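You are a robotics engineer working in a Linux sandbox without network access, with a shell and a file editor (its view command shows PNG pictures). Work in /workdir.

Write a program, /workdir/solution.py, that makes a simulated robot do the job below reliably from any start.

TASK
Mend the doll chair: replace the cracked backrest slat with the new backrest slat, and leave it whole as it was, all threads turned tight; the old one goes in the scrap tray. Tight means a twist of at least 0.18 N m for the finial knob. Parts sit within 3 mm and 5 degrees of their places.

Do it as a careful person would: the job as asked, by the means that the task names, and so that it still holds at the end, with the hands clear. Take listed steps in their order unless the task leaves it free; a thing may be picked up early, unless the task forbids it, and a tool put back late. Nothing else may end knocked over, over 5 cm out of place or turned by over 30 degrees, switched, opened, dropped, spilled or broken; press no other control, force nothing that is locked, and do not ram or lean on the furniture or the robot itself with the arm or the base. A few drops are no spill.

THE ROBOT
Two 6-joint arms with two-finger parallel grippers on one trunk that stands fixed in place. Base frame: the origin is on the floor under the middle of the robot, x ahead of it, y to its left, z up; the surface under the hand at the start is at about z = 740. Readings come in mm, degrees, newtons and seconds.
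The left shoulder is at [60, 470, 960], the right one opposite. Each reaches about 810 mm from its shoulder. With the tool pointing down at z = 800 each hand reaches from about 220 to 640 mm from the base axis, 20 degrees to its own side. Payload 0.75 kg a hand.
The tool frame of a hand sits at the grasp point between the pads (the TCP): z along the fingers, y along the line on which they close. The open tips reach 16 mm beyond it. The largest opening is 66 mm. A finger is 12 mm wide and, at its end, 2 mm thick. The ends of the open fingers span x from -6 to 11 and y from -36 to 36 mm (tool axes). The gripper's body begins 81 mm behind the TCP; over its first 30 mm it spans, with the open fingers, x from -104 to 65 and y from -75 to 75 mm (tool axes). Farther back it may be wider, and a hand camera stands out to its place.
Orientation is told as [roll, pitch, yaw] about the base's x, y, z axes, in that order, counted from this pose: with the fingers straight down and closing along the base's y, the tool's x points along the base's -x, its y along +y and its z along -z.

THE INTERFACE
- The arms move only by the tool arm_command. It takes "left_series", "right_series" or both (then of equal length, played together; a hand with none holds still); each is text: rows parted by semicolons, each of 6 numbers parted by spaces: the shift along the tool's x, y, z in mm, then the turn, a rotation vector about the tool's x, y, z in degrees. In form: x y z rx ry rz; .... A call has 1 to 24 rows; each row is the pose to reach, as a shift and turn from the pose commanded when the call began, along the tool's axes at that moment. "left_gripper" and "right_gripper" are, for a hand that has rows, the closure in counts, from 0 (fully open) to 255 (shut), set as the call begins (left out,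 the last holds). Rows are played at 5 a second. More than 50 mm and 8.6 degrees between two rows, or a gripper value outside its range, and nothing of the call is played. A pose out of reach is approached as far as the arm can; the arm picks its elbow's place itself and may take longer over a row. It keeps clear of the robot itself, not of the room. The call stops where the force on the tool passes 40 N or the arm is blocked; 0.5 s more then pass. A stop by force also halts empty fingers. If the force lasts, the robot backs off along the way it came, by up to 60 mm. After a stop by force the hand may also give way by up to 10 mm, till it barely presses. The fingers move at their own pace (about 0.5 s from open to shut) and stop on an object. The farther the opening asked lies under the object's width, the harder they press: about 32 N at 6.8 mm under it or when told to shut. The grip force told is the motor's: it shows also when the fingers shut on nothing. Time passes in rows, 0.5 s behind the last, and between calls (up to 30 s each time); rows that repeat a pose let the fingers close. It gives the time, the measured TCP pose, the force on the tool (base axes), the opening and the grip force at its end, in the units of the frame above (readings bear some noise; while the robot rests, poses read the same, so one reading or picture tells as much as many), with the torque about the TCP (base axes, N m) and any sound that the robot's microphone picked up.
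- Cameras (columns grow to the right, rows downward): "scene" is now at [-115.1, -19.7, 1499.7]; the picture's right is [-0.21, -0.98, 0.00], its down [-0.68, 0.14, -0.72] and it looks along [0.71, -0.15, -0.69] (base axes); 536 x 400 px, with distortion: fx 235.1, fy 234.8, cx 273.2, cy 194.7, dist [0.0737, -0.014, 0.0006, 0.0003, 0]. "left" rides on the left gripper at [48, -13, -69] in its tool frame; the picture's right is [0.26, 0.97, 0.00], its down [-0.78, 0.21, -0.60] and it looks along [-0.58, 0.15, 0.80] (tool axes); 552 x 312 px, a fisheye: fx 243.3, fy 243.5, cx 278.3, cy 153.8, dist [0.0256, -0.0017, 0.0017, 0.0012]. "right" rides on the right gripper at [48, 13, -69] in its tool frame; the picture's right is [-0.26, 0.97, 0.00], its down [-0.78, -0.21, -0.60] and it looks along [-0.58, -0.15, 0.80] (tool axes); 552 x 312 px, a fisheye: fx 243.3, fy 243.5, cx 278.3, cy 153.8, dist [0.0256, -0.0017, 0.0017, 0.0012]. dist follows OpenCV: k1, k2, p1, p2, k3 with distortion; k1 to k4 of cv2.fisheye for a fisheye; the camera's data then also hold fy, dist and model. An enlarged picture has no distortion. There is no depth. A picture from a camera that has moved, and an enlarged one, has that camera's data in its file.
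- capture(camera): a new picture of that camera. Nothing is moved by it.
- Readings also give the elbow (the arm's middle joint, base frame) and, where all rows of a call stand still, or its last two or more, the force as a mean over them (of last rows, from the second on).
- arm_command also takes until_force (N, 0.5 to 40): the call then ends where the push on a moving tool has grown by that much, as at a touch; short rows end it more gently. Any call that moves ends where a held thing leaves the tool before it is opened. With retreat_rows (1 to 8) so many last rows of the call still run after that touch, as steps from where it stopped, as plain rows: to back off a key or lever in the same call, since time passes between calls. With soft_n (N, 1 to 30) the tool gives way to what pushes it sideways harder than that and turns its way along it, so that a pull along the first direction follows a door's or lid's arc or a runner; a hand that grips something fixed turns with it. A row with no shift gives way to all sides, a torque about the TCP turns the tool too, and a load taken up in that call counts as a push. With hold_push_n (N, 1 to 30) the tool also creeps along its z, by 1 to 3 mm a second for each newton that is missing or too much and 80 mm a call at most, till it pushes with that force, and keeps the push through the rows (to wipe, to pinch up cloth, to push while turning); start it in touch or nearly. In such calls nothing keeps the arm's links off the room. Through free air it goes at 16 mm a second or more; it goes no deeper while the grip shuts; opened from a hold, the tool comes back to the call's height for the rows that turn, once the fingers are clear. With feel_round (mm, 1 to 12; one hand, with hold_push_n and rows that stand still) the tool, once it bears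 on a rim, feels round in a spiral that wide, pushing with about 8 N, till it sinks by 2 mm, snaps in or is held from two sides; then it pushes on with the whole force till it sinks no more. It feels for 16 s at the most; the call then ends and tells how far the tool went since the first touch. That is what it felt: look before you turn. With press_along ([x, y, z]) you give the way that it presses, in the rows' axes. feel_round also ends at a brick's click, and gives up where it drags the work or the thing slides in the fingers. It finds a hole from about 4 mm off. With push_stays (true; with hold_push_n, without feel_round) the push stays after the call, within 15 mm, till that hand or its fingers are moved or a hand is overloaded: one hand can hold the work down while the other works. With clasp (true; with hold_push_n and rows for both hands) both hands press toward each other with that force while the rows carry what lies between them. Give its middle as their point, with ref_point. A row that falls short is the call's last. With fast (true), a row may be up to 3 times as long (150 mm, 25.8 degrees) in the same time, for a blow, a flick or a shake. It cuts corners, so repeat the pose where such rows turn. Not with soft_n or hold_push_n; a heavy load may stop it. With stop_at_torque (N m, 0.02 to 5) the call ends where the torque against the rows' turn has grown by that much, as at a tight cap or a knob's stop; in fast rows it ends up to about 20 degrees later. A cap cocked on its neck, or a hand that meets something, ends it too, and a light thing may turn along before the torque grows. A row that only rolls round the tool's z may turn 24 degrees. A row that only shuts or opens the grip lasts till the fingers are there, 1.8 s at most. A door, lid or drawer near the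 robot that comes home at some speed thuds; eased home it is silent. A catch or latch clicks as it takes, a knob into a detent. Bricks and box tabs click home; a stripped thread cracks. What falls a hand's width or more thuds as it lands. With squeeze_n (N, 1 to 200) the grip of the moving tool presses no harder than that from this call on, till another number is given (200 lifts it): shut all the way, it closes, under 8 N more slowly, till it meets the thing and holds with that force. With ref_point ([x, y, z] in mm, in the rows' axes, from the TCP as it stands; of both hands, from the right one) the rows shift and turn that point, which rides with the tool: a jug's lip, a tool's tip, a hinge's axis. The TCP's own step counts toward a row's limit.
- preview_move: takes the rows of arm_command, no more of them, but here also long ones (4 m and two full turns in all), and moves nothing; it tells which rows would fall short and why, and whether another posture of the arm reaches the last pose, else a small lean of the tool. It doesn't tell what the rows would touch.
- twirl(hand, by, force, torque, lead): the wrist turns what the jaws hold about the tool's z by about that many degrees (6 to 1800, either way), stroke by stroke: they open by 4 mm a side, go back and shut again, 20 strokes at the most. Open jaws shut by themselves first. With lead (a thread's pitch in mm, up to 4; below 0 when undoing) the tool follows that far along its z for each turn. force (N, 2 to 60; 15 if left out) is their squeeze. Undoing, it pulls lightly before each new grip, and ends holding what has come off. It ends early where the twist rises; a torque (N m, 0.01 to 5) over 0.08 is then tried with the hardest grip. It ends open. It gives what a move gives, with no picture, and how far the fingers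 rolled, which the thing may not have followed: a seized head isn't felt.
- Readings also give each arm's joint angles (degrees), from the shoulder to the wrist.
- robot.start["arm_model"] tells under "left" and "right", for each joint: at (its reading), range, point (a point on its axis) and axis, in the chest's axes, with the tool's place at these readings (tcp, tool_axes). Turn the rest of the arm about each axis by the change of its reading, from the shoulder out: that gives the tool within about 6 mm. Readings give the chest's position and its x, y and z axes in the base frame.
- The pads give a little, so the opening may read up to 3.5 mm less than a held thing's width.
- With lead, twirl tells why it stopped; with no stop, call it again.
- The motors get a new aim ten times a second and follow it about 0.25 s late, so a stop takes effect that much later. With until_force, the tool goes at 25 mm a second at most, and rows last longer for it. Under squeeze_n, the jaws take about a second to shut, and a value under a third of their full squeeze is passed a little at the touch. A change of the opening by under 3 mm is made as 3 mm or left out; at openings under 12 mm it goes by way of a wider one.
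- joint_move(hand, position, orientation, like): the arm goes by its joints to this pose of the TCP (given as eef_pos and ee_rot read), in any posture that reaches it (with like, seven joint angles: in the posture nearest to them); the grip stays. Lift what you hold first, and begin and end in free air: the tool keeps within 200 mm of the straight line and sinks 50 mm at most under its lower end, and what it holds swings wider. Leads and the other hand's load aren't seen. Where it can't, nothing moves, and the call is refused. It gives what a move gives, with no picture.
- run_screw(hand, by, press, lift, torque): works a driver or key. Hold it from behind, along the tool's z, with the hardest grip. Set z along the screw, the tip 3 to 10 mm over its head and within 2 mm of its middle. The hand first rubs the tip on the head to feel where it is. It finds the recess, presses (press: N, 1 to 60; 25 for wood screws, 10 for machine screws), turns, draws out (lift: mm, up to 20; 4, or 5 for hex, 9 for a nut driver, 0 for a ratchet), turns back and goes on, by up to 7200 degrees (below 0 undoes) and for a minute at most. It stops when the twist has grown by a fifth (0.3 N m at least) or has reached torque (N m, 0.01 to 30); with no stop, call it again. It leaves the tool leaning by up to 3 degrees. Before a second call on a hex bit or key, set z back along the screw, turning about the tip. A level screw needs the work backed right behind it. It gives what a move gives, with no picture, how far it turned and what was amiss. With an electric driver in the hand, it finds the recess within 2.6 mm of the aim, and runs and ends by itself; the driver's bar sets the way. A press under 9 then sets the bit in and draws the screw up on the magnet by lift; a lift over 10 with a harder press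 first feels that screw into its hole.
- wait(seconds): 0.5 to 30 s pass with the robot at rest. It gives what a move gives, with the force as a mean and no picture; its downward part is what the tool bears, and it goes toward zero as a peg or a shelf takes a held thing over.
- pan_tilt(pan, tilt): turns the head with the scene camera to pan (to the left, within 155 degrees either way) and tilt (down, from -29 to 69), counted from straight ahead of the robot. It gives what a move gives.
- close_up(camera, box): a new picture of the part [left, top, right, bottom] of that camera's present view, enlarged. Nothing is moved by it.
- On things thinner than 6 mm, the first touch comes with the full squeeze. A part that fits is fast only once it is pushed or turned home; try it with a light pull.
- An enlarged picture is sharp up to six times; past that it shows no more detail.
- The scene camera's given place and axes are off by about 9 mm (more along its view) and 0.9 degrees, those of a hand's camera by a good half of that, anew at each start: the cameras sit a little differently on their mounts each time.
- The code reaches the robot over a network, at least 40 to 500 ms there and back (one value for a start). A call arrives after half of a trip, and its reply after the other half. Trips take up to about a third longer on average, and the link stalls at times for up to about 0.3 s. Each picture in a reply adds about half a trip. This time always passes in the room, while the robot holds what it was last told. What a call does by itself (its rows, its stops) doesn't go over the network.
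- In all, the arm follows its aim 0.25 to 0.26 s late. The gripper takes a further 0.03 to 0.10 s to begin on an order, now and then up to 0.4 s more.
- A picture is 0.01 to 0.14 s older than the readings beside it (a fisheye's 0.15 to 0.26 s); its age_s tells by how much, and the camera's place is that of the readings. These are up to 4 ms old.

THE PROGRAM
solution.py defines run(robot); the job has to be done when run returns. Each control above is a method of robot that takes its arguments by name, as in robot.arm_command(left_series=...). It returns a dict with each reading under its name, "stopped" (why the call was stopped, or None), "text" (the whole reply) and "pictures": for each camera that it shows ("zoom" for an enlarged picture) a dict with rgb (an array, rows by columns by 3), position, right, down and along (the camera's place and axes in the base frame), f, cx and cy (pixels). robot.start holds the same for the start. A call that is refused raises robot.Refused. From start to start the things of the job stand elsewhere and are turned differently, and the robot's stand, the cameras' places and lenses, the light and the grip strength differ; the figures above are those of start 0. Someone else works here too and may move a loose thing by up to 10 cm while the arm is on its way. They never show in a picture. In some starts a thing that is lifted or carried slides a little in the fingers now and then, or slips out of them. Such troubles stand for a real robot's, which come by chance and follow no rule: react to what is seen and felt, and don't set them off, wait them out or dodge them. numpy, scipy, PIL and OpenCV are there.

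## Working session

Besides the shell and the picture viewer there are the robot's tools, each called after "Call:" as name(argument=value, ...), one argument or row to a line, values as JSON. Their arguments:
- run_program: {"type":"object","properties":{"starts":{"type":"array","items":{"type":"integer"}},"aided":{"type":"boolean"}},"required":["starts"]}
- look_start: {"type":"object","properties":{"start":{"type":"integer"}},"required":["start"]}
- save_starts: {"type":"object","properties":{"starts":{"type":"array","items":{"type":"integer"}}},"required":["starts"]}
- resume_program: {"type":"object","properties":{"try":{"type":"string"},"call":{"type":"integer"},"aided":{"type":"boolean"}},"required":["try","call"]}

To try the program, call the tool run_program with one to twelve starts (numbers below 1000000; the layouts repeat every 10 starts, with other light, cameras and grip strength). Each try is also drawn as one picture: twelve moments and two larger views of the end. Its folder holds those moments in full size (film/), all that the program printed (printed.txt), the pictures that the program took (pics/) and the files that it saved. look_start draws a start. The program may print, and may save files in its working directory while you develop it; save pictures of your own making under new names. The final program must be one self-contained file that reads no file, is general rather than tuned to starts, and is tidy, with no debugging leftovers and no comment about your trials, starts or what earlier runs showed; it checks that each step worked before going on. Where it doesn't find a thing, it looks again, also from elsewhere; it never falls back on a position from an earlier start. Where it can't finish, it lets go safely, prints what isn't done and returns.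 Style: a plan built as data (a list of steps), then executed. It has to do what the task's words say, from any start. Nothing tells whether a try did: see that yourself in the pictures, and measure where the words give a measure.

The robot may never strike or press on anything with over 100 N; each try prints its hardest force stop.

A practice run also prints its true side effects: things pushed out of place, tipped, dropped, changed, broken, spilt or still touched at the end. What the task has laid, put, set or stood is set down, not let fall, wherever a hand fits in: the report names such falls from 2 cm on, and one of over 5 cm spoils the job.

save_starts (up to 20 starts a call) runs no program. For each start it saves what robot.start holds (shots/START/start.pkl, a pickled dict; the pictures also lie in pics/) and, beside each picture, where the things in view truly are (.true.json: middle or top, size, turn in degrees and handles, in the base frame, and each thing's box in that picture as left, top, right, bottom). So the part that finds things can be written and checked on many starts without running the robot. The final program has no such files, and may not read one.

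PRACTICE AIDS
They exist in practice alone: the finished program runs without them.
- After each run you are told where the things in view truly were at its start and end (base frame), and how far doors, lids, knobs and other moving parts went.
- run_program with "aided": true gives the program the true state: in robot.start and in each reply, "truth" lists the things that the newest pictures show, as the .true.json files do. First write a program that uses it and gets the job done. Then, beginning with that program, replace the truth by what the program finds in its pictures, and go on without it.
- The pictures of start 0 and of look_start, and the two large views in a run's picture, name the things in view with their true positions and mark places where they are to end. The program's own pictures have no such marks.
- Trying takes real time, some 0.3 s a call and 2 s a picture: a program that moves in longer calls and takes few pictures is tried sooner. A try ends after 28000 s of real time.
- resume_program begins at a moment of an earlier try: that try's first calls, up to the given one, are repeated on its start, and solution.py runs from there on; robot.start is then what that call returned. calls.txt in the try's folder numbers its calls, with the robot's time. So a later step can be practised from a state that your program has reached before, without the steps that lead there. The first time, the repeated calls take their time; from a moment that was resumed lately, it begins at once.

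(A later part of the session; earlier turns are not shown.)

```bash
cd /workdir; cat src/10_geom* src/20_models* src/30_vision*
```

```text
from itertools import product

import cv2
import numpy as np
from scipy.optimize import least_squares
from scipy.spatial import ConvexHull
from scipy.spatial.transform import Rotation

TABLE = 740.0
DOWN = np.diag([-1.0, 1.0, -1.0])  # tool axes with the fingers straight down, at yaw 0
EYE = np.eye(4)


# ---------------------------------------------------------------- poses (mm, degrees)

def pose(R=None, p=(0, 0, 0)):
    T = np.eye(4)
    if R is not None:
        T[:3, :3] = R
    T[:3, 3] = p
    return T


def rot(v):
    return cv2.Rodrigues(np.radians(np.asarray(v, float)))[0]


def rotvec(R):
    return Rotation.from_matrix(R).as_rotvec(degrees=True)


def rz(angle):
    return rot((0, 0, angle))


def shift(x=0.0, y=0.0, z=0.0):
    return pose(p=(x, y, z))


def se3(v):
    return pose(rot(v[3:6]), v[:3])


def six(T):
    return np.r_[T[:3, 3], rotvec(T[:3, :3])]


def inv(T):
    return pose(T[:3, :3].T, -T[:3, :3].T @ T[:3, 3])


def xf(T, points):
    return np.asarray(points, float) @ T[:3, :3].T + T[:3, 3]


def unit(v):
    return v / (np.linalg.norm(v, axis=-1, keepdims=True) + 1e-12)


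def wrap(angle):
    return (angle + 180.0) % 360.0 - 180.0


def yaw_of(T):
    return float(np.degrees(np.arctan2(T[1, 0], T[0, 0])))


def tilt_of(T):
    return float(np.degrees(np.arccos(np.clip(T[2, 2], -1, 1))))


def flat(x, y, yaw, z=TABLE):
    return pose(rz(yaw), (x, y, z))


def between(A, B, u):
    turn = rotvec(B[:3, :3] @ A[:3, :3].T)
    return pose(rot(turn * u) @ A[:3, :3], A[:3, 3] + u * (B[:3, 3] - A[:3, 3]))


def gap(A, B):
    """Distance and angle between two poses."""
    d = six(inv(A) @ B)
    return np.linalg.norm(d[:3]), np.linalg.norm(d[3:])


# ---------------------------------------------------------------- shapes of the things

BOARD, WALL, BLUE, OAK, PALE, DARK, RED, STEEL = range(8)  # kinds of surface


class Solid:
    """A convex piece: its face planes, and its edges with the normals of the faces that meet there."""

    def __init__(self, points, kind, bevel=0.0, track=True):
        self.points = np.asarray(points, float)
        self.kind, self.bevel, self.track = kind, bevel, track
        hull = ConvexHull(self.points)
        eq = hull.equations
        self.planes = eq[np.unique(np.round(eq, 4) + 0.0, axis=0, return_index=True)[1]]
        edges = []
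        for i, triangle in enumerate(hull.simplices):
            for k, j in enumerate(hull.neighbors[i]):
                if j > i and eq[i, :3] @ eq[j, :3] < 0.9999:
                    a, b = np.delete(triangle, k)
                    edges.append([self.points[a], self.points[b], eq[i, :3], eq[j, :3]])
        self.edges = np.array(edges)


def box(xs, ys, zs, kind, bevel=0.0, track=True):
    return Solid([(x, y, z) for x in xs for y in ys for z in zs], kind, bevel, track)


def prism(xz, ys, kind):
    return Solid([(x, y, z) for x, z in xz for y in ys], kind)


def lathe(profile, sides, kind):
    angles = (np.arange(sides) + 0.5) * 2 * np.pi / sides
    return Solid([(r * np.cos(a), r * np.sin(a), z) for r, z in profile for a in angles], kind)


class Shape:
    """A thing made of convex pieces, standing on z = 0. It looks the same after a turn by `period`.
    It is held with the tool at `grip`, and the fingers then read about `width`."""

    def __init__(self, solids, period=360, grip=(0, 0, 0), width=0.0):
        self.solids, self.period, self.width = solids, period, width
        self.grip = pose(rz(180) @ DOWN, grip)
        self.blocks = np.array([(solid.points.min(0), solid.points.max(0)) for solid in solids])
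        low, high = self.blocks[:, 0].min(0), self.blocks[:, 1].max(0)
        self.corners = np.array(list(product(*zip(low, high))))
        self.middle, self.size = (low + high) / 2, high - low
        self.skin = np.vstack([np.linspace(a, b, 2 + int(np.linalg.norm(b - a) / 14))
                               for solid in solids for a, b in solid.edges[:, :2]])


def clearance(points, obstacles):
    """From the nearest of the points to the boxes round the pieces of the obstacles, each a shape and a pose."""
    least = np.inf
    for shape, T in obstacles:
        local = xf(inv(T), points)[:, None]
        beyond = np.maximum(np.maximum(shape.blocks[:, 0] - local, local - shape.blocks[:, 1]), 0)
        least = min(least, np.sqrt((beyond ** 2).sum(2).min()))
    return least


def chair_shape():
    """The origin lies under the middle of the backrest, x runs along it, and the seat points to -y."""
    solids = [box((-92, 92), (-142, -14.5), (92, 106), OAK, 2.7),
              box((-61, 61), (-14.5, 14), (92, 106), OAK, track=False),
              box((-64, 64), (-129, -119), (38, 52), BLUE, track=False),
              box((-61, 61), (-5, 5), (38, 52), BLUE, track=False)]
    for s in (-1, 1):
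        solids += [box((s * 61, s * 89), (-14, 14), (0, 221), BLUE, 0.3),
                   box((s * 64, s * 86), (-135, -113), (0, 92), BLUE, 0.3),
                   box((s * 70, s * 80), (-113, -14), (38, 52), BLUE, track=False),
                   box((s * 72, s * 78), (-3, 3), (221, 249), STEEL, track=False)]
    return Shape(solids, 360, (-4, 0, 241), 27.0)


def rail_shape():
    ridge = [(48 * np.cos(a), 20 + 11.5 * np.sin(a)) for a in np.linspace(0, np.pi, 11)]
    return Shape([box((-94, 94), (-14, 14), (0, 20), BLUE, 0.3), prism(ridge, (-7, 7), BLUE)], 180, (-4, 0, 22), 27.0)


def slat_shape():
    flare = ((34, 15.5), (54, 23), (66, 23), (68, 21))
    ends = [prism([(s * x, 23 + t * z) for x, z in flare for t in (-1, 1)], (-6, 6), PALE) for s in (-1, 1)]
    return Shape([box((-34, 34), (-6, 6), (7.5, 38.5), PALE)] + ends, 180, (-4, 0, 44), 10.6)


def knob_shape():
    head = lathe([(10, 11), (14, 14), (14, 26.3), (9.5, 31.6), (1, 34)], 8, OAK)
    return Shape([head, lathe([(11, 0), (11, 3), (10.5, 7), (9.6, 11)], 16, OAK)], 45, (0, 0, 27), 25.0)


def tray_shape():
    def ring(inset, z):
        x, y = 100 - inset, 55 - inset
        half = [(x - 7, -y), (x, 7 - y), (x, y - 7), (x - 7, y)]
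        return [(s * a, s * b, z) for s in (1, -1) for a, b in half]

    rings = np.array([ring(0, 30), ring(3, 30), ring(2, 2), ring(5, 2)])
    walls = [Solid(np.vstack([rings[:, k - 1], rings[:, k]]), RED) for k in range(8)]
    return Shape([Solid(ring(4, 0) + ring(4, 4), RED, track=False)] + walls, 180)


def finger(side, opening, length, track):
    """The end of a finger, in the tool's frame, back to `length` mm from its tip."""
    u = length / 20.0
    sections = [((-0.93, 9.1), (-0.09, 1.49), 16.93),
                ((-0.93 - 7.42 * u, 9.1 + 3.32 * u), (-0.09 + 2.0 * u, 1.49 + 10.27 * u), 16.93 - length)]
    return Solid([(x, side * (opening / 2 + y), z) for xs, ys, z in sections for x in xs for y in ys], DARK, 0.0, track)


def hand_shape(opening):
    blocks = [((-28, 28), (-76, 76), (-113, -80)), ((-106, -25), (-26, 26), (-145, -80)),
              ((-28, 28), (-32, 32), (-235, -110)), ((25, 68), (-28, 28), (-110, -80))]
    blocks += [((-20, 20), (s * opening / 2, s * (opening / 2 + 34)), (-80, -30)) for s in (-1, 1)]
    fingers = [finger(side, opening, 60.0, False) for side in (-1, 1)]
    return Shape([box(*block, DARK, track=False) for block in blocks] + fingers)


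CHAIR, RAIL, SLAT, KNOB, TRAY = chair_shape(), rail_shape(), slat_shape(), knob_shape(), tray_shape()
HAND = hand_shape(44)
LOWER_SLOT, UPPER_SLOT, POST_TOP, RAIL_TOP, STUD_TIP = 128.0, 174.0, 221.0, 241.0, 249.0  # heights on the chair
STUD_X, THREAD, PITCH = 75.0, 6.0, 1.0
TRAY_FLOOR = 4.0


# ---------------------------------------------------------------- cameras

def given_pose(pic):
    axes = np.array([pic["right"], pic["down"], pic["along"]]).T
    return pose(Rotation.from_matrix(axes).as_matrix(), pic["position"])


def project(pic, X):
    """Pixels of points given in the camera's frame."""
    X = np.asarray(X, float).reshape(-1, 3)
    x, y = (X[:, :2] / np.maximum(X[:, 2:], 1e-3)).T
    k = pic.get("dist")
    if pic.get("model") == "fisheye":
        r = np.hypot(X[:, 0], X[:, 1]) + 1e-9
        t = np.arctan2(r, X[:, 2])
        bent = t * np.polyval([k[3], k[2], k[1], k[0], 1], t * t)
        x, y = X[:, 0] * bent / r, X[:, 1] * bent / r
    elif pic.get("model") == "radial":
        r2 = np.minimum(x * x + y * y, 3.0)
        g = np.polyval([k[4], k[1], k[0], 1], r2)
        x, y = (x * g + 2 * k[2] * x * y + k[3] * (r2 + 2 * x * x),
                y * g + 2 * k[3] * x * y + k[2] * (r2 + 2 * y * y))
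    return np.c_[pic["f"] * x + pic["cx"], pic.get("fy", pic["f"]) * y + pic["cy"]]


def rays(pic, uv):
    """Directions, in the camera's frame, of pixels of a picture without fisheye."""
    uv = np.asarray(uv, float).reshape(-1, 2)
    d = np.c_[(uv - [pic["cx"], pic["cy"]]) / pic["f"], np.ones(len(uv))]
    for _ in range(12):
        d[:, :2] += 0.8 * (uv - project(pic, d)) / pic["f"]
    return unit(d)


def features(pic):
    """Blueness, brightness and redness of each pixel, as logarithms, so that steps do not depend on the light."""
    if "features" not in pic:
        pic["colour"] = pic["rgb"].astype(np.float32)
        log = np.log(cv2.GaussianBlur(pic["colour"], (0, 0), 0.8) + 12)
        pic["features"] = np.dstack([log[..., 2] - log[..., 0], log.mean(2), log[..., 0] - log[..., 1]])
    return pic["features"]


def sample(image, uv):
    uv = uv.astype(np.float32)
    return cv2.remap(image, uv[..., 0], uv[..., 1], cv2.INTER_LINEAR, borderMode=cv2.BORDER_REPLICATE)


# ---------------------------------------------------------------- fitting shapes to pictures
# A scene is a dict: name -> (solids, pose). A view is (picture, camera pose, scene, names to follow).

FINEST = 0.3  # the shapes are true to about so many mm


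def cast(scene, origin, dirs):
    """Distance to, kind of and name of the first thing that each ray meets."""
    best = np.full(len(dirs), np.inf)
    kind = np.where(dirs[:, 2] < -0.35, BOARD, WALL)
    who = np.full(len(dirs), "", object)
    for name, (solids, T) in scene.items():
        o, d = xf(inv(T), origin), dirs @ T[:3, :3]
        for solid in solids:
            slope = d @ solid.planes[:, :3].T
            slope[slope == 0] = 1e-12
            t = -(solid.planes[:, :3] @ o + solid.planes[:, 3]) / slope
            near = np.where(slope < 0, t, -np.inf).max(1)
            far = np.where(slope > 0, t, np.inf).min(1)
            hit = (near < far) & (near > 0) & (near < best)
            best[hit], kind[hit], who[hit] = near[hit], solid.kind, name
    return best, kind, who


def contrast(inside, outside):
    """Weights on the features whose sum rises from the outside of an edge to its inside."""
    w = np.zeros((len(inside), 3))
    wood = (inside == OAK) | (inside == PALE)
    w[inside == BLUE] = (1.0, 0.0, -0.5)
    w[inside == OAK] = (-0.9, 0.35, 0.0)
    w[inside == PALE] = (-0.3, 0.7, 0.0)
    w[wood & (outside == BLUE)] = (-1.0, 0.3, 0.0)
    w[wood & (outside == RED)] = (0.0, 0.3, -1.0)
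    w[(inside == PALE) & ((outside == OAK) | (outside == WALL))] = (1.0, 0.3, -1.0)
    w[(inside == OAK) & ((outside == PALE) | (outside == WALL))] = (-1.0, -0.3, 1.0)
    w[inside == RED] = (0.0, 0.0, 1.0)
    w[inside == DARK] = (0.0, -0.7, 0.0)
    return w


class Outline:
    """The points of a thing's outline that a camera should see, and the edges found for them."""

    def __init__(self, pic, C, scene, name, spacing=5.0):
        solids, T = scene[name]
        self.pic, self.name = pic, name
        eye = xf(inv(T), C[:3, 3])
        far = np.linalg.norm(eye - np.mean([solid.points.mean(0) for solid in solids], axis=0))
        self.grain = max(1.0, FINEST * pic["f"] / far)  # pixels that count as one
        rows = np.vstack([self.along(solid, eye, spacing * self.grain / pic["f"]) for solid in solids if solid.track])
        P, along, out, kind = rows[:, :3], rows[:, 3:6], rows[:, 6:9], rows[:, 9].astype(int)
        reach = np.linalg.norm(P - eye, axis=1)
        pixel = reach[:, None] / pic["f"]
        _, inside, who = cast(scene, C[:3, 3], unit(xf(T, P - (0.3 + pixel) * out) - C[:3, 3]))
        depth, outside, _ = cast(scene, C[:3, 3], unit(xf(T, P + (1.2 + pixel) * out) - C[:3, 3]))
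        seen = inv(C) @ T
        uv = project(pic, xf(seen, P))
        ok = (who == name) & (inside == kind) & (outside != kind) & (depth > reach - 4)
        ok &= (xf(seen, P)[:, 2] > 20) & (uv > 4).all(1) & (uv < np.array(pic["rgb"].shape[1::-1]) - 5).all(1)
        self.P, self.uv, self.weights = P[ok], uv[ok], contrast(kind[ok], outside[ok])
        self.t = unit(project(pic, xf(seen, self.P + 0.5 * along[ok])) - self.uv)
        self.n = self.t[:, ::-1] * [1, -1]
        self.n *= np.sign(((project(pic, xf(seen, self.P + 0.5 * out[ok])) - self.uv) * self.n).sum(1))[:, None]

    @staticmethod
    def along(solid, eye, spacing):
        """Rows of point, direction, outward normal and kind along the silhouette of one solid."""
        a, b, n1, n2 = solid.edges.transpose(1, 0, 2)
        sil = (((eye - a) * n1).sum(1) > 0) != (((eye - a) * n2).sum(1) > 0)
        a, b, n1, n2 = a[sil], b[sil], n1[sil], n2[sil]
        length, t, view = np.linalg.norm(b - a, axis=1), unit(b - a), (a + b) / 2 - eye
        across = np.cross(t, view)
        out = unit(across) * np.sign((across * (n1 + n2)).sum(1))[:, None]
        trim = np.minimum(1.5 * solid.bevel, 0.25 * length)
        span = length - 2 * trim
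        count = (span * np.linalg.norm(across, axis=1) / (view * view).sum(1) / spacing + 0.5).astype(int)
        e = np.repeat(np.arange(len(a)), count)
        u = (np.arange(len(e)) - np.repeat(np.cumsum(count) - count, count) + 0.5) / count[e]
        first = a + solid.bevel * (out - (n1 + n2) / (1 + (n1 * n2).sum(1))[:, None])
        return np.c_[first[e] + (trim[e] + u * span[e])[:, None] * t[e], t[e], out[e], np.full(len(e), solid.kind)]

    def seek(self, reach):
        """Finds each point's edge within `reach` pixels along its normal, to a fraction of a pixel."""
        R = int(np.ceil(reach * self.grain))
        s = np.arange(-R - 5, R + 5.1)
        grid = self.uv[:, None] + s[None, :, None] * self.n[:, None]
        feat = sum(sample(features(self.pic), grid + k * self.t[:, None]) for k in (-1.5, 0, 1.5)) / 3
        colour = sum(sample(self.pic["colour"], grid + k * self.t[:, None]) for k in (-1.5, -0.5, 0.5, 1.5)) / 4
        level = (feat * self.weights[:, None]).sum(2)
        step = level[:, 4:-6] - level[:, 6:-4]
        wide = np.pad(step, ((0, 0), (1, 1)), constant_values=np.inf)
        step = step * ((step >= wide[:, :-2]) & (step >= wide[:, 2:]))
        k = np.argmax(np.minimum(step, 0.3) * (1 - 0.6 * np.abs(s[5:-5]) / R), 1)
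        i = np.arange(len(k))
        window = colour[i[:, None], k[:, None] + np.arange(1, 10)]
        change = window[:, 1:3].mean(1) - window[:, 6:8].mean(1)
        slope = np.maximum(((window[:, :-1] - window[:, 1:]) * change[:, None]).sum(2), 0) + 1e-6
        x, at = np.arange(8) - 3.5, np.zeros(len(k))
        for _ in range(3):
            mass = slope ** 2 * np.exp(-0.5 * ((x - at[:, None]) / 1.5) ** 2)
            at = (mass * x).sum(1) / mass.sum(1)
        self.found = self.uv + (s[k + 5] + at)[:, None] * self.n
        self.trust = np.clip((step[i, k] - 0.03) / 0.12, 0, 1) * (np.abs(at) < 2.5)

    def miss(self, C, scene):
        seen = project(self.pic, xf(inv(C) @ scene[self.name][1], self.P))
        return ((seen - self.found) * self.n).sum(1) / self.grain


class Fit:
    """Finds the parameters x, about 0 within sigma, for which views(x) agree with the pictures' edges."""

    def __init__(self, views, sigma, reaches=(8, 5, 3, 3), x=None, spacing=5.0):
        sigma = np.asarray(sigma, float)
        self.x = np.zeros(len(sigma)) if x is None else np.array(x, float)
        self.information = np.diag(sigma ** -2)
        self.tally = {}
        for reach in reaches:
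            lines = [(i, Outline(pic, C, scene, name, spacing))
                     for i, (pic, C, scene, names) in enumerate(views(self.x)) for name in names]
            lines = [(i, line) for i, line in lines if len(line.P)]
            if not lines:
                return
            for _, line in lines:
                line.seek(reach)

            def misses(x):
                now = views(x)
                return np.concatenate([line.miss(*now[i][1:3]) for i, line in lines])

            trust = np.concatenate([line.trust for _, line in lines])
            r = misses(self.x)
            J = np.array([(misses(self.x + d) - r) / 0.01 for d in 0.01 * np.eye(len(sigma))]).T
            step = np.zeros(len(sigma))
            for scale in np.maximum(reach / np.array([1.5, 2, 3, 4, 5]), 0.6):
                w = trust / (1 + ((r + J @ step) / scale) ** 2) ** 2 / scale ** 2
                self.information = J.T @ (w[:, None] * J) + np.diag(sigma ** -2)
                step = -np.linalg.solve(self.information, J.T @ (w * r) + self.x / sigma ** 2)
            self.x = self.x + step
        now = views(self.x)
        for i, line in lines:
            good = (np.abs(line.miss(*now[i][1:3])) < 1.2) & (line.trust > 0.2)
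            self.tally[i, line.name] = np.array([good.sum(), len(good)])

    def agreement(self, name=None):
        """The share of outline points that lie on an edge; 0 where too few of them are in view."""
        good, total = sum((t for (_, n), t in self.tally.items() if name in (None, n)), np.zeros(2))
        return good / total if total >= 12 else 0.0


def slide(pic, C, scene, names, span, rolls=(0,), cells=10):
    """Slides and rolls an outline over the picture, up to span pixels. Returns score, points before and after."""
    lines = [Outline(pic, C, scene, name, 7.0) for name in names]
    uv, n, weights = (np.vstack([getattr(line, a) for line in lines]) for a in ("uv", "n", "weights"))
    best = (-1.0, uv, uv)
    if len(uv) < 8:
        return best
    cell = span / cells
    blur = max(1, round(cell))
    if ("blurred", blur) not in pic:
        pic["blurred", blur] = cv2.GaussianBlur(features(pic), (0, 0), blur * 0.5)
    feat = pic["blurred", blur]
    share = np.exp(4 * (n @ n.T - 1)).sum(1) ** -0.5  # short ends count nearly as much as long sides
    shifts = np.array(list(product(np.arange(-cells, cells + 1) * cell, repeat=2)))[:, None]
    for roll in rolls:
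        R = rz(roll)[:2, :2]
        u, m = (uv - uv.mean(0)) @ R.T + uv.mean(0), n @ R.T * max(1.5, cell)
        rise = sample(feat, u - m + shifts) - sample(feat, u + m + shifts)
        score = np.clip(np.einsum("spk,pk->sp", rise, weights), -0.1, 0.3) @ share / share.sum()
        if score.max() > best[0]:
            best = (score.max(), uv, u + shifts[np.argmax(score)])
    return best


def guesses(pic, C, others, shape, near, radius, turns):
    """Poses within a radius of `near`, and turned from it by one of `turns`, at which the picture may show the
    shape. Only places of its colour are tried. The likeliest come first."""
    first = shape.solids[0]
    low, high = shape.blocks[0]
    mark = np.r_[(low + high)[:2] / 2, high[2]]
    centre, tile = xf(near, mark), np.clip(0.6 * shape.size.max(), 40, 100)
    count = int(radius / tile + 0.99)
    tiles = np.array([(a, b, 0) for a, b in product(range(-count, count + 1), repeat=2)]) * tile
    tiles = centre + tiles[np.linalg.norm(tiles, axis=1) < radius + tile / 2]
    inner = np.array([(a, b, 0) for a, b in product(np.linspace(-0.5, 0.5, 9), repeat=2)]) * tile
    spots = (tiles[:, None] + inner).reshape(-1, 3)
    seen = xf(inv(C), spots)
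    uv = project(pic, seen)
    shown = (seen[:, 2] > 20) & (uv > 0).all(1) & (uv < pic["rgb"].shape[1::-1]).all(1)
    shown &= np.isinf(cast(others, C[:3, 3], unit(spots - C[:3, 3]))[0])
    if not shown.any():
        return []
    level = sample(features(pic), uv[None])[0] @ contrast(np.array([first.kind]), np.array([BOARD]))[0]
    likely = (shown & (level > np.percentile(level[shown], 25) + 0.22)).reshape(len(tiles), -1).any(1)
    found = []
    for place in tiles[likely]:
        span = 0.55 * tile * pic["f"] / xf(inv(C), place)[2]
        tries = []
        for turn in turns:
            R = rz(turn) @ near[:3, :3]
            score, before, after = slide(pic, C, {"it": (shape.solids, pose(R, place - R @ mark))}, ["it"], span)
            if score > 0:
                pixel = project(pic, xf(inv(C), place)) + (after - before).mean(0)
                ray = C[:3, :3] @ rays(pic, pixel)[0]
                tries.append((score, pose(R, C[:3, 3] + ray * (place[2] - C[2, 3]) / ray[2] - R @ mark)))
        found += sorted(tries, key=lambda t: -t[0])[:2]
    return [T for _, T in sorted(found, key=lambda t: -t[0])[:8]]


def orbit(C, v, about):
    """The camera at C, shifted by v[:3] and turned by v[3:6] about a point."""
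    return shift(*about) @ se3(v) @ shift(*-np.asarray(about)) @ C


def place_camera(pic, C, scene, names, about, doubt):
    """The camera pose at which the named things look as they do; C may be off by `doubt` degrees."""
    starts = [C]
    if doubt > 1:
        _, before, after = slide(pic, C, scene, names, np.radians(doubt) * pic["f"], np.linspace(-0.7, 0.7, 5) * doubt, 12)
        if len(before) >= 8:
            starts = [C @ pose(Rotation.align_vectors(rays(pic, before), rays(pic, after))[0].as_matrix())]
    best = None
    for reaches in ((12, 8, 5, 3, 3), (22, 16, 12, 8, 5, 3, 3), (6, 5, 4, 3, 3)):
        fit = Fit(lambda x: [(pic, orbit(starts[0], x, about), scene, names)], [25] * 3 + [6] * 3, reaches)
        if best is None or fit.agreement() > best.agreement():
            best = fit
        if best.agreement() > 0.8:
            break
    return orbit(starts[0], best.x, about), best
```

```bash
cd /workdir; cat src/40_arm* src/50_bench*
```

```text
# ---------------------------------------------------------------- the arms

JOINTS = [0, 1, 3, 4, 5, 6]  # the readings' third joint does not move
STICK = np.array([0.30, 0.50, 0.42, 0.33, 0.15, 0.30])  # how far a command must lead a joint to move it
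CREEP = np.array([0.25, 0.40, 0.50, 0.25, 0.05, 0.15])  # how far a slowly moving joint trails its command
SAG = np.array([0.0, -0.25, -0.05, 0.0, -0.1, 0.0])  # the lead that holds a joint against its weight
TRAVEL = TABLE + 320  # at this height of the tool a held part passes over the chair
FAST_ROLL = 23.9


class Trouble(Exception):
    """A step did not work."""


class Arm:
    """One arm. Poses given to it and told by it are true ones: readings corrected by `offsets`."""

    def __init__(self, robot, hand):
        self.robot, self.hand = robot, hand
        model, chest = robot.start["arm_model"][hand], np.array(robot.start["chest position"])
        self.zero, self.limits = np.array(model["at"])[JOINTS], np.array(model["range"])[JOINTS]
        self.points, self.axes = np.array(model["point"])[JOINTS] + chest, unit(np.array(model["axis"])[JOINTS])
        self.tool = pose(Rotation.from_matrix(np.array(model["tool_axes"]).T).as_matrix(), model["tcp"] + chest)
        self.shoulder = self.points[1]
        self.offsets, self.lead = np.zeros(6), SAG
        self.take(robot.start)
        self.resync()
        self.lens = robot.start["pictures"][hand]
        self.mount = self.given_mount = inv(self.read) @ given_pose(self.lens)

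    def chain(self, q):
        """Tool pose, joint axes and points on them at the joint angles q."""
        T, axes, points = EYE, [], []
        for axis, point, angle in zip(self.axes, self.points, q - self.zero):
            axes.append(T[:3, :3] @ axis)
            points.append(xf(T, point))
            R = rot(axis * angle)
            T = T @ pose(R, point - R @ point)
        return T @ self.tool, np.array(axes), np.array(points)

    def solve(self, T, q):
        """Joint angles near q for the tool pose T, and how far they miss it."""
        for _ in range(30):
            F, axes, points = self.chain(q)
            miss = np.r_[T[:3, 3] - F[:3, 3], 3.5 * rotvec(T[:3, :3] @ F[:3, :3].T)]
            if np.abs(miss).max() < 1e-3:
                break
            J = np.vstack([np.radians(np.cross(axes, F[:3, 3] - points)).T, 3.5 * axes.T])
            step = np.linalg.solve(J.T @ J + 1e-3 * np.eye(6), J.T @ miss)
            q = q + step * min(1.0, 20 / np.abs(step).max())
        return q, np.abs(miss).max()

    def bearing(self, T):
        return np.degrees(np.arctan2(T[1, 3] - self.shoulder[1], T[0, 3] - self.shoulder[0]))

    def angles(self, T, near=None):
        """Joint readings at which the tool is truly at T, near the given ones or else in the usual posture.
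        None where T is out of reach."""
        if near is None:
            seed = self.zero.copy()
            seed[0] += wrap(self.bearing(T) - self.bearing(self.tool)) * self.axes[0, 2]
            F, axes, _ = self.chain(seed)
            seed[5] += rotvec(T[:3, :3] @ F[:3, :3].T) @ axes[5]
            q, miss = self.solve(T, seed)
            q[5] = wrap(q[5])
        else:
            q, miss = self.solve(T, near + self.offsets)
        q = q - self.offsets
        inside = (q > self.limits[:, 0] + 2).all() and (q < self.limits[:, 1] - 2).all()
        bent = q[2] > 14 and q[1] > -24  # the elbow is not straight, and the upper arm does not lean far back
        return q if miss < 0.1 and inside and bent else None

    def reaches(self, *poses):
        return all(self.angles(T) is not None for T in poses)

    def take(self, reply):
        self.reply = reply
        R = Rotation.from_euler("xyz", self.reading("ee_rot"), degrees=True).as_matrix() @ DOWN
        self.read = pose(R, self.reading("eef_pos"))
        self.q = self.solve(self.read, np.array(self.reading("joint angles"))[JOINTS])[0]
        self.pose = self.chain(self.q + self.offsets)[0]

    def reading(self, name):
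        return self.reply[f"{self.hand}_{name}"]

    def resync(self):
        """After a stop the robot takes the pose that it reads as the commanded one."""
        self.commanded, self.goal = self.read, self.pose

    def send(self, rows, opening=None, **options):
        """Commands rows of shifts and turns. Returns why they were stopped, or None."""
        for first in range(0, len(rows), 24):
            back = inv(se3(rows[first - 1])) if first else EYE
            part = [six(back @ se3(row)) if first else row for row in rows[first:first + 24]]
            options[f"{self.hand}_series"] = "; ".join(" ".join(f"{v:.3f}" for v in row) for row in part)
            if opening is not None:
                options[f"{self.hand}_gripper"] = int(round(255 * (1 - opening / 66)))
            self.take(self.robot.arm_command(**options))
            if self.reply["stopped"]:
                self.resync()
                return self.reply["stopped"]
            self.commanded = self.commanded @ se3(part[-1])
        return None

    def play(self, joint_rows, opening=None):
        why = self.send([six(inv(self.commanded) @ self.chain(q)[0]) for q in joint_rows], opening)
        if why:
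            raise Trouble(f"the {self.hand} arm was stopped: {why}")

    def path(self, poses, step, turn):
        """Joint readings along straight lines from the present goal through the poses."""
        A, rows = self.goal, [self.solve(self.goal, self.q + self.offsets)[0] - self.offsets]
        for B in poses:
            far, angle = gap(A, B)
            count = max(1, int(np.ceil(max(far / step, angle / turn))))
            for k in range(1, count + 1):
                rows.append(self.angles(between(A, B, k / count), rows[-1]))
                if rows[-1] is None:
                    raise Trouble(f"the {self.hand} arm does not reach {np.round(B[:3, 3])}")
            A = B
        return np.array(rows)

    def move(self, *poses, step=40.0, turn=7.5, opening=None):
        """Moves in straight lines, leading each joint by its friction."""
        q = self.path(poses, step, turn)
        rows = list(q[1:] + SAG + STICK * np.clip(np.diff(q, axis=0) / 0.05, -1, 1))
        self.goal, self.lead = poses[-1], SAG
        self.play(rows + [rows[-1], q[-1] + SAG], opening)

    def settle(self, T, points, within):
        """Brings the tool to rest at T, until the points that ride with it lie that near their places. A joint
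        trails by the same amount whenever it creeps up from the same side, so the run-up is repeated with a
        corrected lead. It comes from the side from which the joint will go on when the tool sinks."""
        if gap(self.goal, T)[0] > 15 or gap(self.goal, T)[1] > 2:
            self.move(T, step=15, turn=4)
        target, lower = self.path([T, shift(z=-1) @ T], 100, 20)[-2:]
        side = np.where(lower - target < -0.02, -1.0, 1.0)
        if self.lead is SAG:
            self.lead = SAG + side * CREEP
        self.goal = T
        run_up = np.r_[1, np.linspace(1, 0, 8), 0][:, None] * side * 1.5
        for k in range(5):
            self.play(target + self.lead - run_up)
            miss = (xf(self.pose, points) - xf(T, points)) * (1, 1, 0.5)
            if np.linalg.norm(miss, axis=1).max() < within:
                break
            self.lead = self.lead + (target - self.q) * (0.9 if k == 0 else 0.6)

    def sink(self, T, step=3.0):
        """Goes on slowly to T with the lead that settling has found."""
        q = self.path([T], step, 1.0)[1:] + self.lead
        self.goal = T
        self.play(list(q) + [q[-1]])

    def grip(self, opening):
        why = self.send(np.zeros((3, 6)), opening)
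        if why:
            raise Trouble(f"the {self.hand} hand was stopped: {why}")

    def roll(self, by, step=FAST_ROLL, wait=0, **options):
        """Turns the wrist's last joint alone, after `wait` still rows. Returns why it was stopped, or None."""
        rolls = [0] * wait + list(np.linspace(0, by, 1 + max(1, int(np.ceil(abs(by) / step))))[1:])
        self.goal = self.goal @ pose(rz(by))
        return self.send([(0, 0, 0, 0, 0, angle) for angle in rolls], **options)

    def overhead(self, T):
        """T raised to the travelling height, and drawn in as far as the arm's reach asks."""
        inward = rz(self.bearing(T)) @ (-1, 0, 0)
        for far in range(0, 200, 15):
            high = shift(*(far * inward + (0, 0, max(0, TRAVEL - T[2, 3])))) @ T
            q = self.angles(high)
            if q is not None and q[2] > 25:
                return high
        raise Trouble(f"the {self.hand} arm does not reach over {np.round(T[:3, 3])}")

    def travel(self, T, opening=None):
        """Goes up, across and down to T."""
        over = self.overhead(T)
        if self.goal[2, 3] < TRAVEL - 10:
            self.move(self.overhead(self.goal), opening=opening)
        spin = self.angles(over)[5] - self.q[5]
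        if abs(spin) > 90 and self.roll(spin - np.sign(spin) * 70):
            raise Trouble(f"the {self.hand} wrist was stopped")
        self.move(over, opening=opening)
        if gap(over, T)[0] > 1:
            self.move(T, step=35 if gap(over, T)[0] > 100 else 15)


# ---------------------------------------------------------------- what stands on the table, and the eyes on it

# How far a thing may be from where it is believed to be, in its own axes (mm and degrees), by what it rests on.
DOUBT = {"table": (10, 10, 1, 0.4, 0.4, 10), "chair": (2, 2, 5, 1.5, 1.5, 2), "hand": (4, 0.7, 5, 1, 6, 1)}
RECOGNISED = 0.6  # share of an outline that must lie on edges in the pictures
CHAIR_CENTRE = np.array([0, -40, 150.0])
BACKREST = np.array(list(product((-95, 95), (-14, 14), (106, 280))))
CELL, CELLS = 10.0, 70  # the map of the table reaches this many cells from the right shoulder


class Thing:
    """A shape that rests `on` the table, the chair or the right hand, at the pose `at` in that frame."""

    def __init__(self, shape, on, at):
        self.shape, self.on, self.at = shape, on, at


class Bench:
    def __init__(self, robot):
        self.robot = robot
        self.left, self.right = Arm(robot, "left"), Arm(robot, "right")
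        self.lenses = dict(robot.start["pictures"])
        self.head = given_pose(self.lenses["scene"])
        self.head_fix = EYE
        self.camera_doubt = {"right": (6, 1.5), "left": (3, 0.8), "scene": (10, 0.9)}
        self.things = {}
        self.floor = TABLE

    # ------------------------------------------------------------ where things are

    def where(self, name, trial=None):
        thing = self.things[name]
        at = (trial or {}).get(name, thing.at)
        if thing.on == "table":
            return at
        return (self.right.pose if thing.on == "hand" else self.where("chair", trial)) @ at

    def note(self, name, on, T):
        thing = self.things[name]
        thing.on, thing.at = on, EYE
        thing.at = inv(self.where(name)) @ T

    def standing(self, T, height=0.0):
        return flat(T[0, 3], T[1, 3], yaw_of(T), self.floor + height)

    def resting_on(self, base):
        return [name for name, thing in self.things.items() if thing.on == base]

    def with_riders(self, name):
        return [name] + self.resting_on(name)

    def scene(self, trial=None):
        return {name: (thing.shape.solids, self.where(name, trial)) for name, thing in self.things.items()}

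    def hands(self):
        return {arm.hand: (hand_shape(arm.reading("opening")).solids, arm.pose) for arm in (self.left, self.right)}

    def others(self, name):
        return [other for other in self.things if other not in self.with_riders(name)]

    def obstacles(self, names, trial=None):
        return [(self.things[name].shape, self.where(name, trial)) for name in names]

    # ------------------------------------------------------------ pictures

    def camera(self, name):
        if name == "scene":
            return self.head_fix @ self.head
        arm = self.left if name == "left" else self.right
        return arm.pose @ arm.mount

    def turn_head(self, pan, tilt):
        self.robot.pan_tilt(pan=pan, tilt=tilt)
        self.lenses["scene"] = self.robot.capture(camera="scene")["pictures"]["scene"]
        self.head = given_pose(self.lenses["scene"])

    def shot(self, camera, points, margin=8):
        """An enlarged picture round the points, with the camera's name and pose."""
        lens, C = self.lenses[camera], self.camera(camera)
        height, width = lens["rgb"].shape[:2]
        rim = 0 if camera == "scene" else 65  # the far sides of a fisheye do not enlarge well
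        uv = project(lens, xf(inv(C), points))
        low = np.clip(uv.min(0) - margin, (rim, 0), (width - rim - 41, height - 41))
        high = np.clip(uv.max(0) + margin, low + 40, (width - rim - 1, height - 1))
        reply = self.robot.close_up(camera=camera, box=[int(v) for v in (*low, *high)])
        return camera, reply["pictures"]["zoom"], C

    def fit(self, shots, names, first=None, reaches=(14, 9, 6, 4, 3, 3)):
        """Fits the named things to the pictures. Returns their poses, as `at`, and the fit."""
        start = {name: (first or {}).get(name, self.things[name].at) for name in names}
        about = xf(self.where(names[0], start), self.things[names[0]].shape.middle)
        hands = self.hands()
        sigma = []
        for name in names:
            thing = self.things[name]
            sigma += DOUBT[thing.on][:5] + (10 if thing.shape is KNOB else DOUBT[thing.on][5],)
        sigma += [doubt for camera, _, _ in shots for doubt in np.repeat(self.camera_doubt[camera], 3)]

        def poses(x):
            return {name: start[name] @ orbit(EYE, v, self.things[name].shape.middle)
                    for name, v in zip(names, x.reshape(-1, 6))}

        def views(x):
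            scene = {**self.scene(poses(x)), **hands}
            return [(pic, orbit(C, v, about), scene, names)
                    for (_, pic, C), v in zip(shots, x.reshape(-1, 6)[len(names):])]

        fit = Fit(views, sigma, reaches)
        return poses(fit.x), fit

    def look(self, names, cameras, points, alternatives=()):
        """Measures the named things anew. If they are not recognised about where they are believed to be, the
        last of them is also tried at the alternatives, which are moves in its own frame. Tells if all were seen."""
        shots = [self.shot(camera, points) for camera in cameras]
        last, middle = self.things[names[-1]].at, self.things[names[-1]].shape.middle
        tries = []
        for move in [np.zeros(6), *alternatives]:
            at, fit = self.fit(shots, names, {names[-1]: last @ orbit(EYE, move, middle)})
            tries.append((min(fit.agreement(name) for name in names), at))
            if tries[-1][0] > RECOGNISED + 0.1:
                break
        agreement, at = max(tries, key=lambda t: t[0])
        if agreement > RECOGNISED:
            for name in names:
                self.things[name].at = at[name]
        return agreement > RECOGNISED

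    def search(self, shot, name, near, radius, turn=180):
        """Seeks a standing thing within a radius and a turn of `near`. Tells if it was found."""
        thing, (_, pic, C) = self.things[name], shot
        turn = min(turn, thing.shape.period / 2)
        turns = np.linspace(-turn, turn, 2 * int(np.ceil(turn / 10)) + 1)
        scene = self.scene()
        others = {other: scene[other] for other in self.others(name)}
        best = (RECOGNISED, None)
        for guess in guesses(pic, C, others, thing.shape, near, radius, turns):
            pixels = 10 * min(pic["f"] / np.linalg.norm(guess[:3, 3] - C[:3, 3]), 1 / FINEST)
            at, fit = self.fit([shot], [name], {name: guess}, np.r_[np.geomspace(max(pixels, 6), 3, 5), 3])
            if fit.agreement() > best[0]:
                best = (fit.agreement(), at[name])
            if best[0] > 0.85:
                break
        if best[1] is not None:
            thing.at = best[1]
        return best[1] is not None

    def darkness(self, shot, name):
        """The share of a slat's front that is much darker than its wood, as a crack is."""
        _, pic, C = shot
        face = xf(self.where(name), list(product(np.linspace(-40, 40, 41), [-6], np.linspace(14, 30, 9))))
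        light = sample(features(pic), project(pic, xf(inv(C), face))[None])[0, :, 1]
        return float(np.mean(light < np.percentile(light, 75) - 0.6))

    # ------------------------------------------------------------ calibration

    def sight_chair(self, camera, doubt):
        """The camera's pose in the chair's frame, from a new picture; None where the chair is not recognised."""
        W = self.where("chair")
        arm = self.left if camera == "left" else self.right
        points = xf(W, np.vstack([CHAIR.corners * (1, 1, 0.45), BACKREST]))
        if camera == "right":
            points = np.vstack([points, xf(arm.pose, list(product((-6, 12), (-36, 36), (2, 18))))])
        _, pic, C = self.shot(camera, points, 2 * doubt)
        scene = {name: (self.things[name].shape.solids, inv(W) @ self.where(name)) for name in self.with_riders("chair")}
        names = [name for name in ("chair", "rail") if name in scene]
        C, fit = place_camera(pic, inv(W) @ C, scene, names, CHAIR_CENTRE, doubt)
        if camera != "scene":
            scene["hand"] = (hand_shape(arm.reading("opening")).solids, C @ inv(arm.mount))
            C, fit = place_camera(pic, C, scene, names, CHAIR_CENTRE, 0)
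        return (pic, C, fit) if fit.agreement() > 0.7 else None

    def calibrate(self, sightings):
        """Finds the right arm's joint offsets, its camera's mount and the chair's place from sightings of the
        chair, each with the joint readings and the opening. The fingertips in the pictures tie the mount down."""
        arm, W = self.right, self.where("chair")

        def weight(information, mm, degrees):
            spread = np.linalg.inv(information) + np.diag(np.repeat([mm, degrees], 3) ** 2)
            return np.linalg.cholesky(np.linalg.inv(spread)).T

        def chair(x):
            return shift(*x[:3]) @ W @ pose(rz(x[3]))

        def misses(x, tips):
            rows = [x / [100, 100, 1, 30, 6, 6, 6, 0.6, 0.6, 0.6, 0.01, 0.6, 0.8, 4, 4, 4]]
            for (_, C, _, q, _), w in zip(sightings, weights):
                camera = inv(chair(x)) @ arm.chain(q + x[10:])[0] @ arm.given_mount @ se3(x[4:10])
                rows.append(w @ six(shift(*-CHAIR_CENTRE) @ camera @ inv(C) @ shift(*CHAIR_CENTRE)))
            return np.concatenate(rows + [w @ (x[4:10] - mount) for mount, w in tips])

        weights = [weight(fit.information, 0.3, 0.08) for _, _, fit, _, _ in sightings]
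        x = least_squares(misses, np.zeros(16), loss="soft_l1", args=([],)).x
        ends = [(pic, {"tips": ([finger(s, opening, length, length == 20) for s in (-1, 1) for length in (20, 40)], EYE)})
                for pic, _, _, _, opening in sightings]
        fit = Fit(lambda v: [(pic, arm.given_mount @ se3(x[4:10] + v), scene, ["tips"]) for pic, scene in ends],
                  [2, 2, 2, 0.4, 0.4, 0.4], (14, 10, 6, 4, 3), spacing=3)
        if fit.agreement() > RECOGNISED:
            tips = [(x[4:10] + fit.x, weight(fit.information / 4, 0.15, 0.05))]
            x = least_squares(misses, x, loss="soft_l1", args=(tips,)).x
        arm.offsets, arm.mount = x[10:], arm.given_mount @ se3(x[4:10])
        arm.take(arm.reply)
        arm.goal, self.camera_doubt["right"] = arm.pose, (0.3, 0.1)
        self.things["chair"].at, self.floor = chair(x), chair(x)[2, 3]

    def align_head(self):
        """Moves the head camera into the right arm's frame."""
        _, pic, C = self.shot("scene", xf(self.where("chair"), np.vstack([CHAIR.corners, BACKREST])), 12)
        scene, about = {**self.scene(), **self.hands()}, xf(self.where("chair"), CHAIR_CENTRE)
        _, before, after = slide(pic, C, scene, ["chair", "rail"], np.radians(3) * pic["f"], (-2, 0, 2), 12)
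        aside = np.r_[(before - after).mean(0), 0] * xf(inv(C), about)[2] / pic["f"]
        fit = Fit(lambda x: [(pic, orbit(C, x, about), scene, ["chair", "rail"])], [30, 30, 10, 1, 1, 3],
                  (16, 12, 8, 5, 3, 3), np.r_[C[:3, :3] @ aside, 0, 0, 0])
        if fit.agreement() < RECOGNISED:
            raise Trouble("the head camera does not recognise the chair")
        self.head_fix, self.camera_doubt["scene"] = orbit(EYE, fit.x, about) @ self.head_fix, (2, 0.2)

    # ------------------------------------------------------------ the map of the table

    def map_table(self, pic):
        """Notes for each cell how far the bare table reaches round it, and how far the room for the hand, which
        also has the space in front of the table."""
        C, steps = self.camera("scene"), np.arange(-CELLS, CELLS + 1) * CELL
        cells = np.array([(x, y, 0) for x in steps for y in steps]) + np.r_[self.right.shoulder[:2], self.floor]
        uv = project(pic, xf(inv(C), cells))
        shown = (uv > 0).all(1) & (uv < pic["rgb"].shape[1::-1]).all(1)
        hidden = np.isfinite(cast(self.scene(), C[:3, 3], unit(cells - C[:3, 3]))[0])
        feat = sample(features(pic), uv[None])[0]
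        apart = np.min([np.linalg.norm(cells - self.where(name)[:3, 3], axis=1) for name in self.resting_on("table")], 0)
        change = feat - np.median(feat[shown & ~hidden & (apart < 150)], axis=0)
        bare = shown & (change > (-0.2, -0.9, -0.1)).all(1) & (change < (0.17, 0.35, 0.15)).all(1)
        grid, kernel = (len(steps), len(steps)), np.ones((3, 3), np.uint8)
        table = bare.reshape(grid).astype(np.uint8) | cv2.dilate(hidden.reshape(grid).astype(np.uint8), kernel)
        _, labels = cv2.connectedComponents(cv2.morphologyEx(table, cv2.MORPH_OPEN, kernel), connectivity=4)
        table = (labels == labels.flat[np.argmin(apart)]).astype(np.uint8)
        table = cv2.morphologyEx(table, cv2.MORPH_CLOSE, kernel)
        room = np.maximum.accumulate(table[::-1], axis=0)[::-1].copy()
        self.maps = {name: CELL * (cv2.distanceTransform(mask, cv2.DIST_L2, 5) - cv2.distanceTransform(1 - mask, cv2.DIST_L2, 5))
                     for name, mask in (("table", table), ("room", room))}

    def margin(self, which, points):
        """How far the points lie within the "table" or the "room"."""
        cell = (points[:, :2] - self.right.shoulder[:2]) / CELL + CELLS
        return float(sample(self.maps[which], cell[None, :, ::-1]).min()) - CELL / 2
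```

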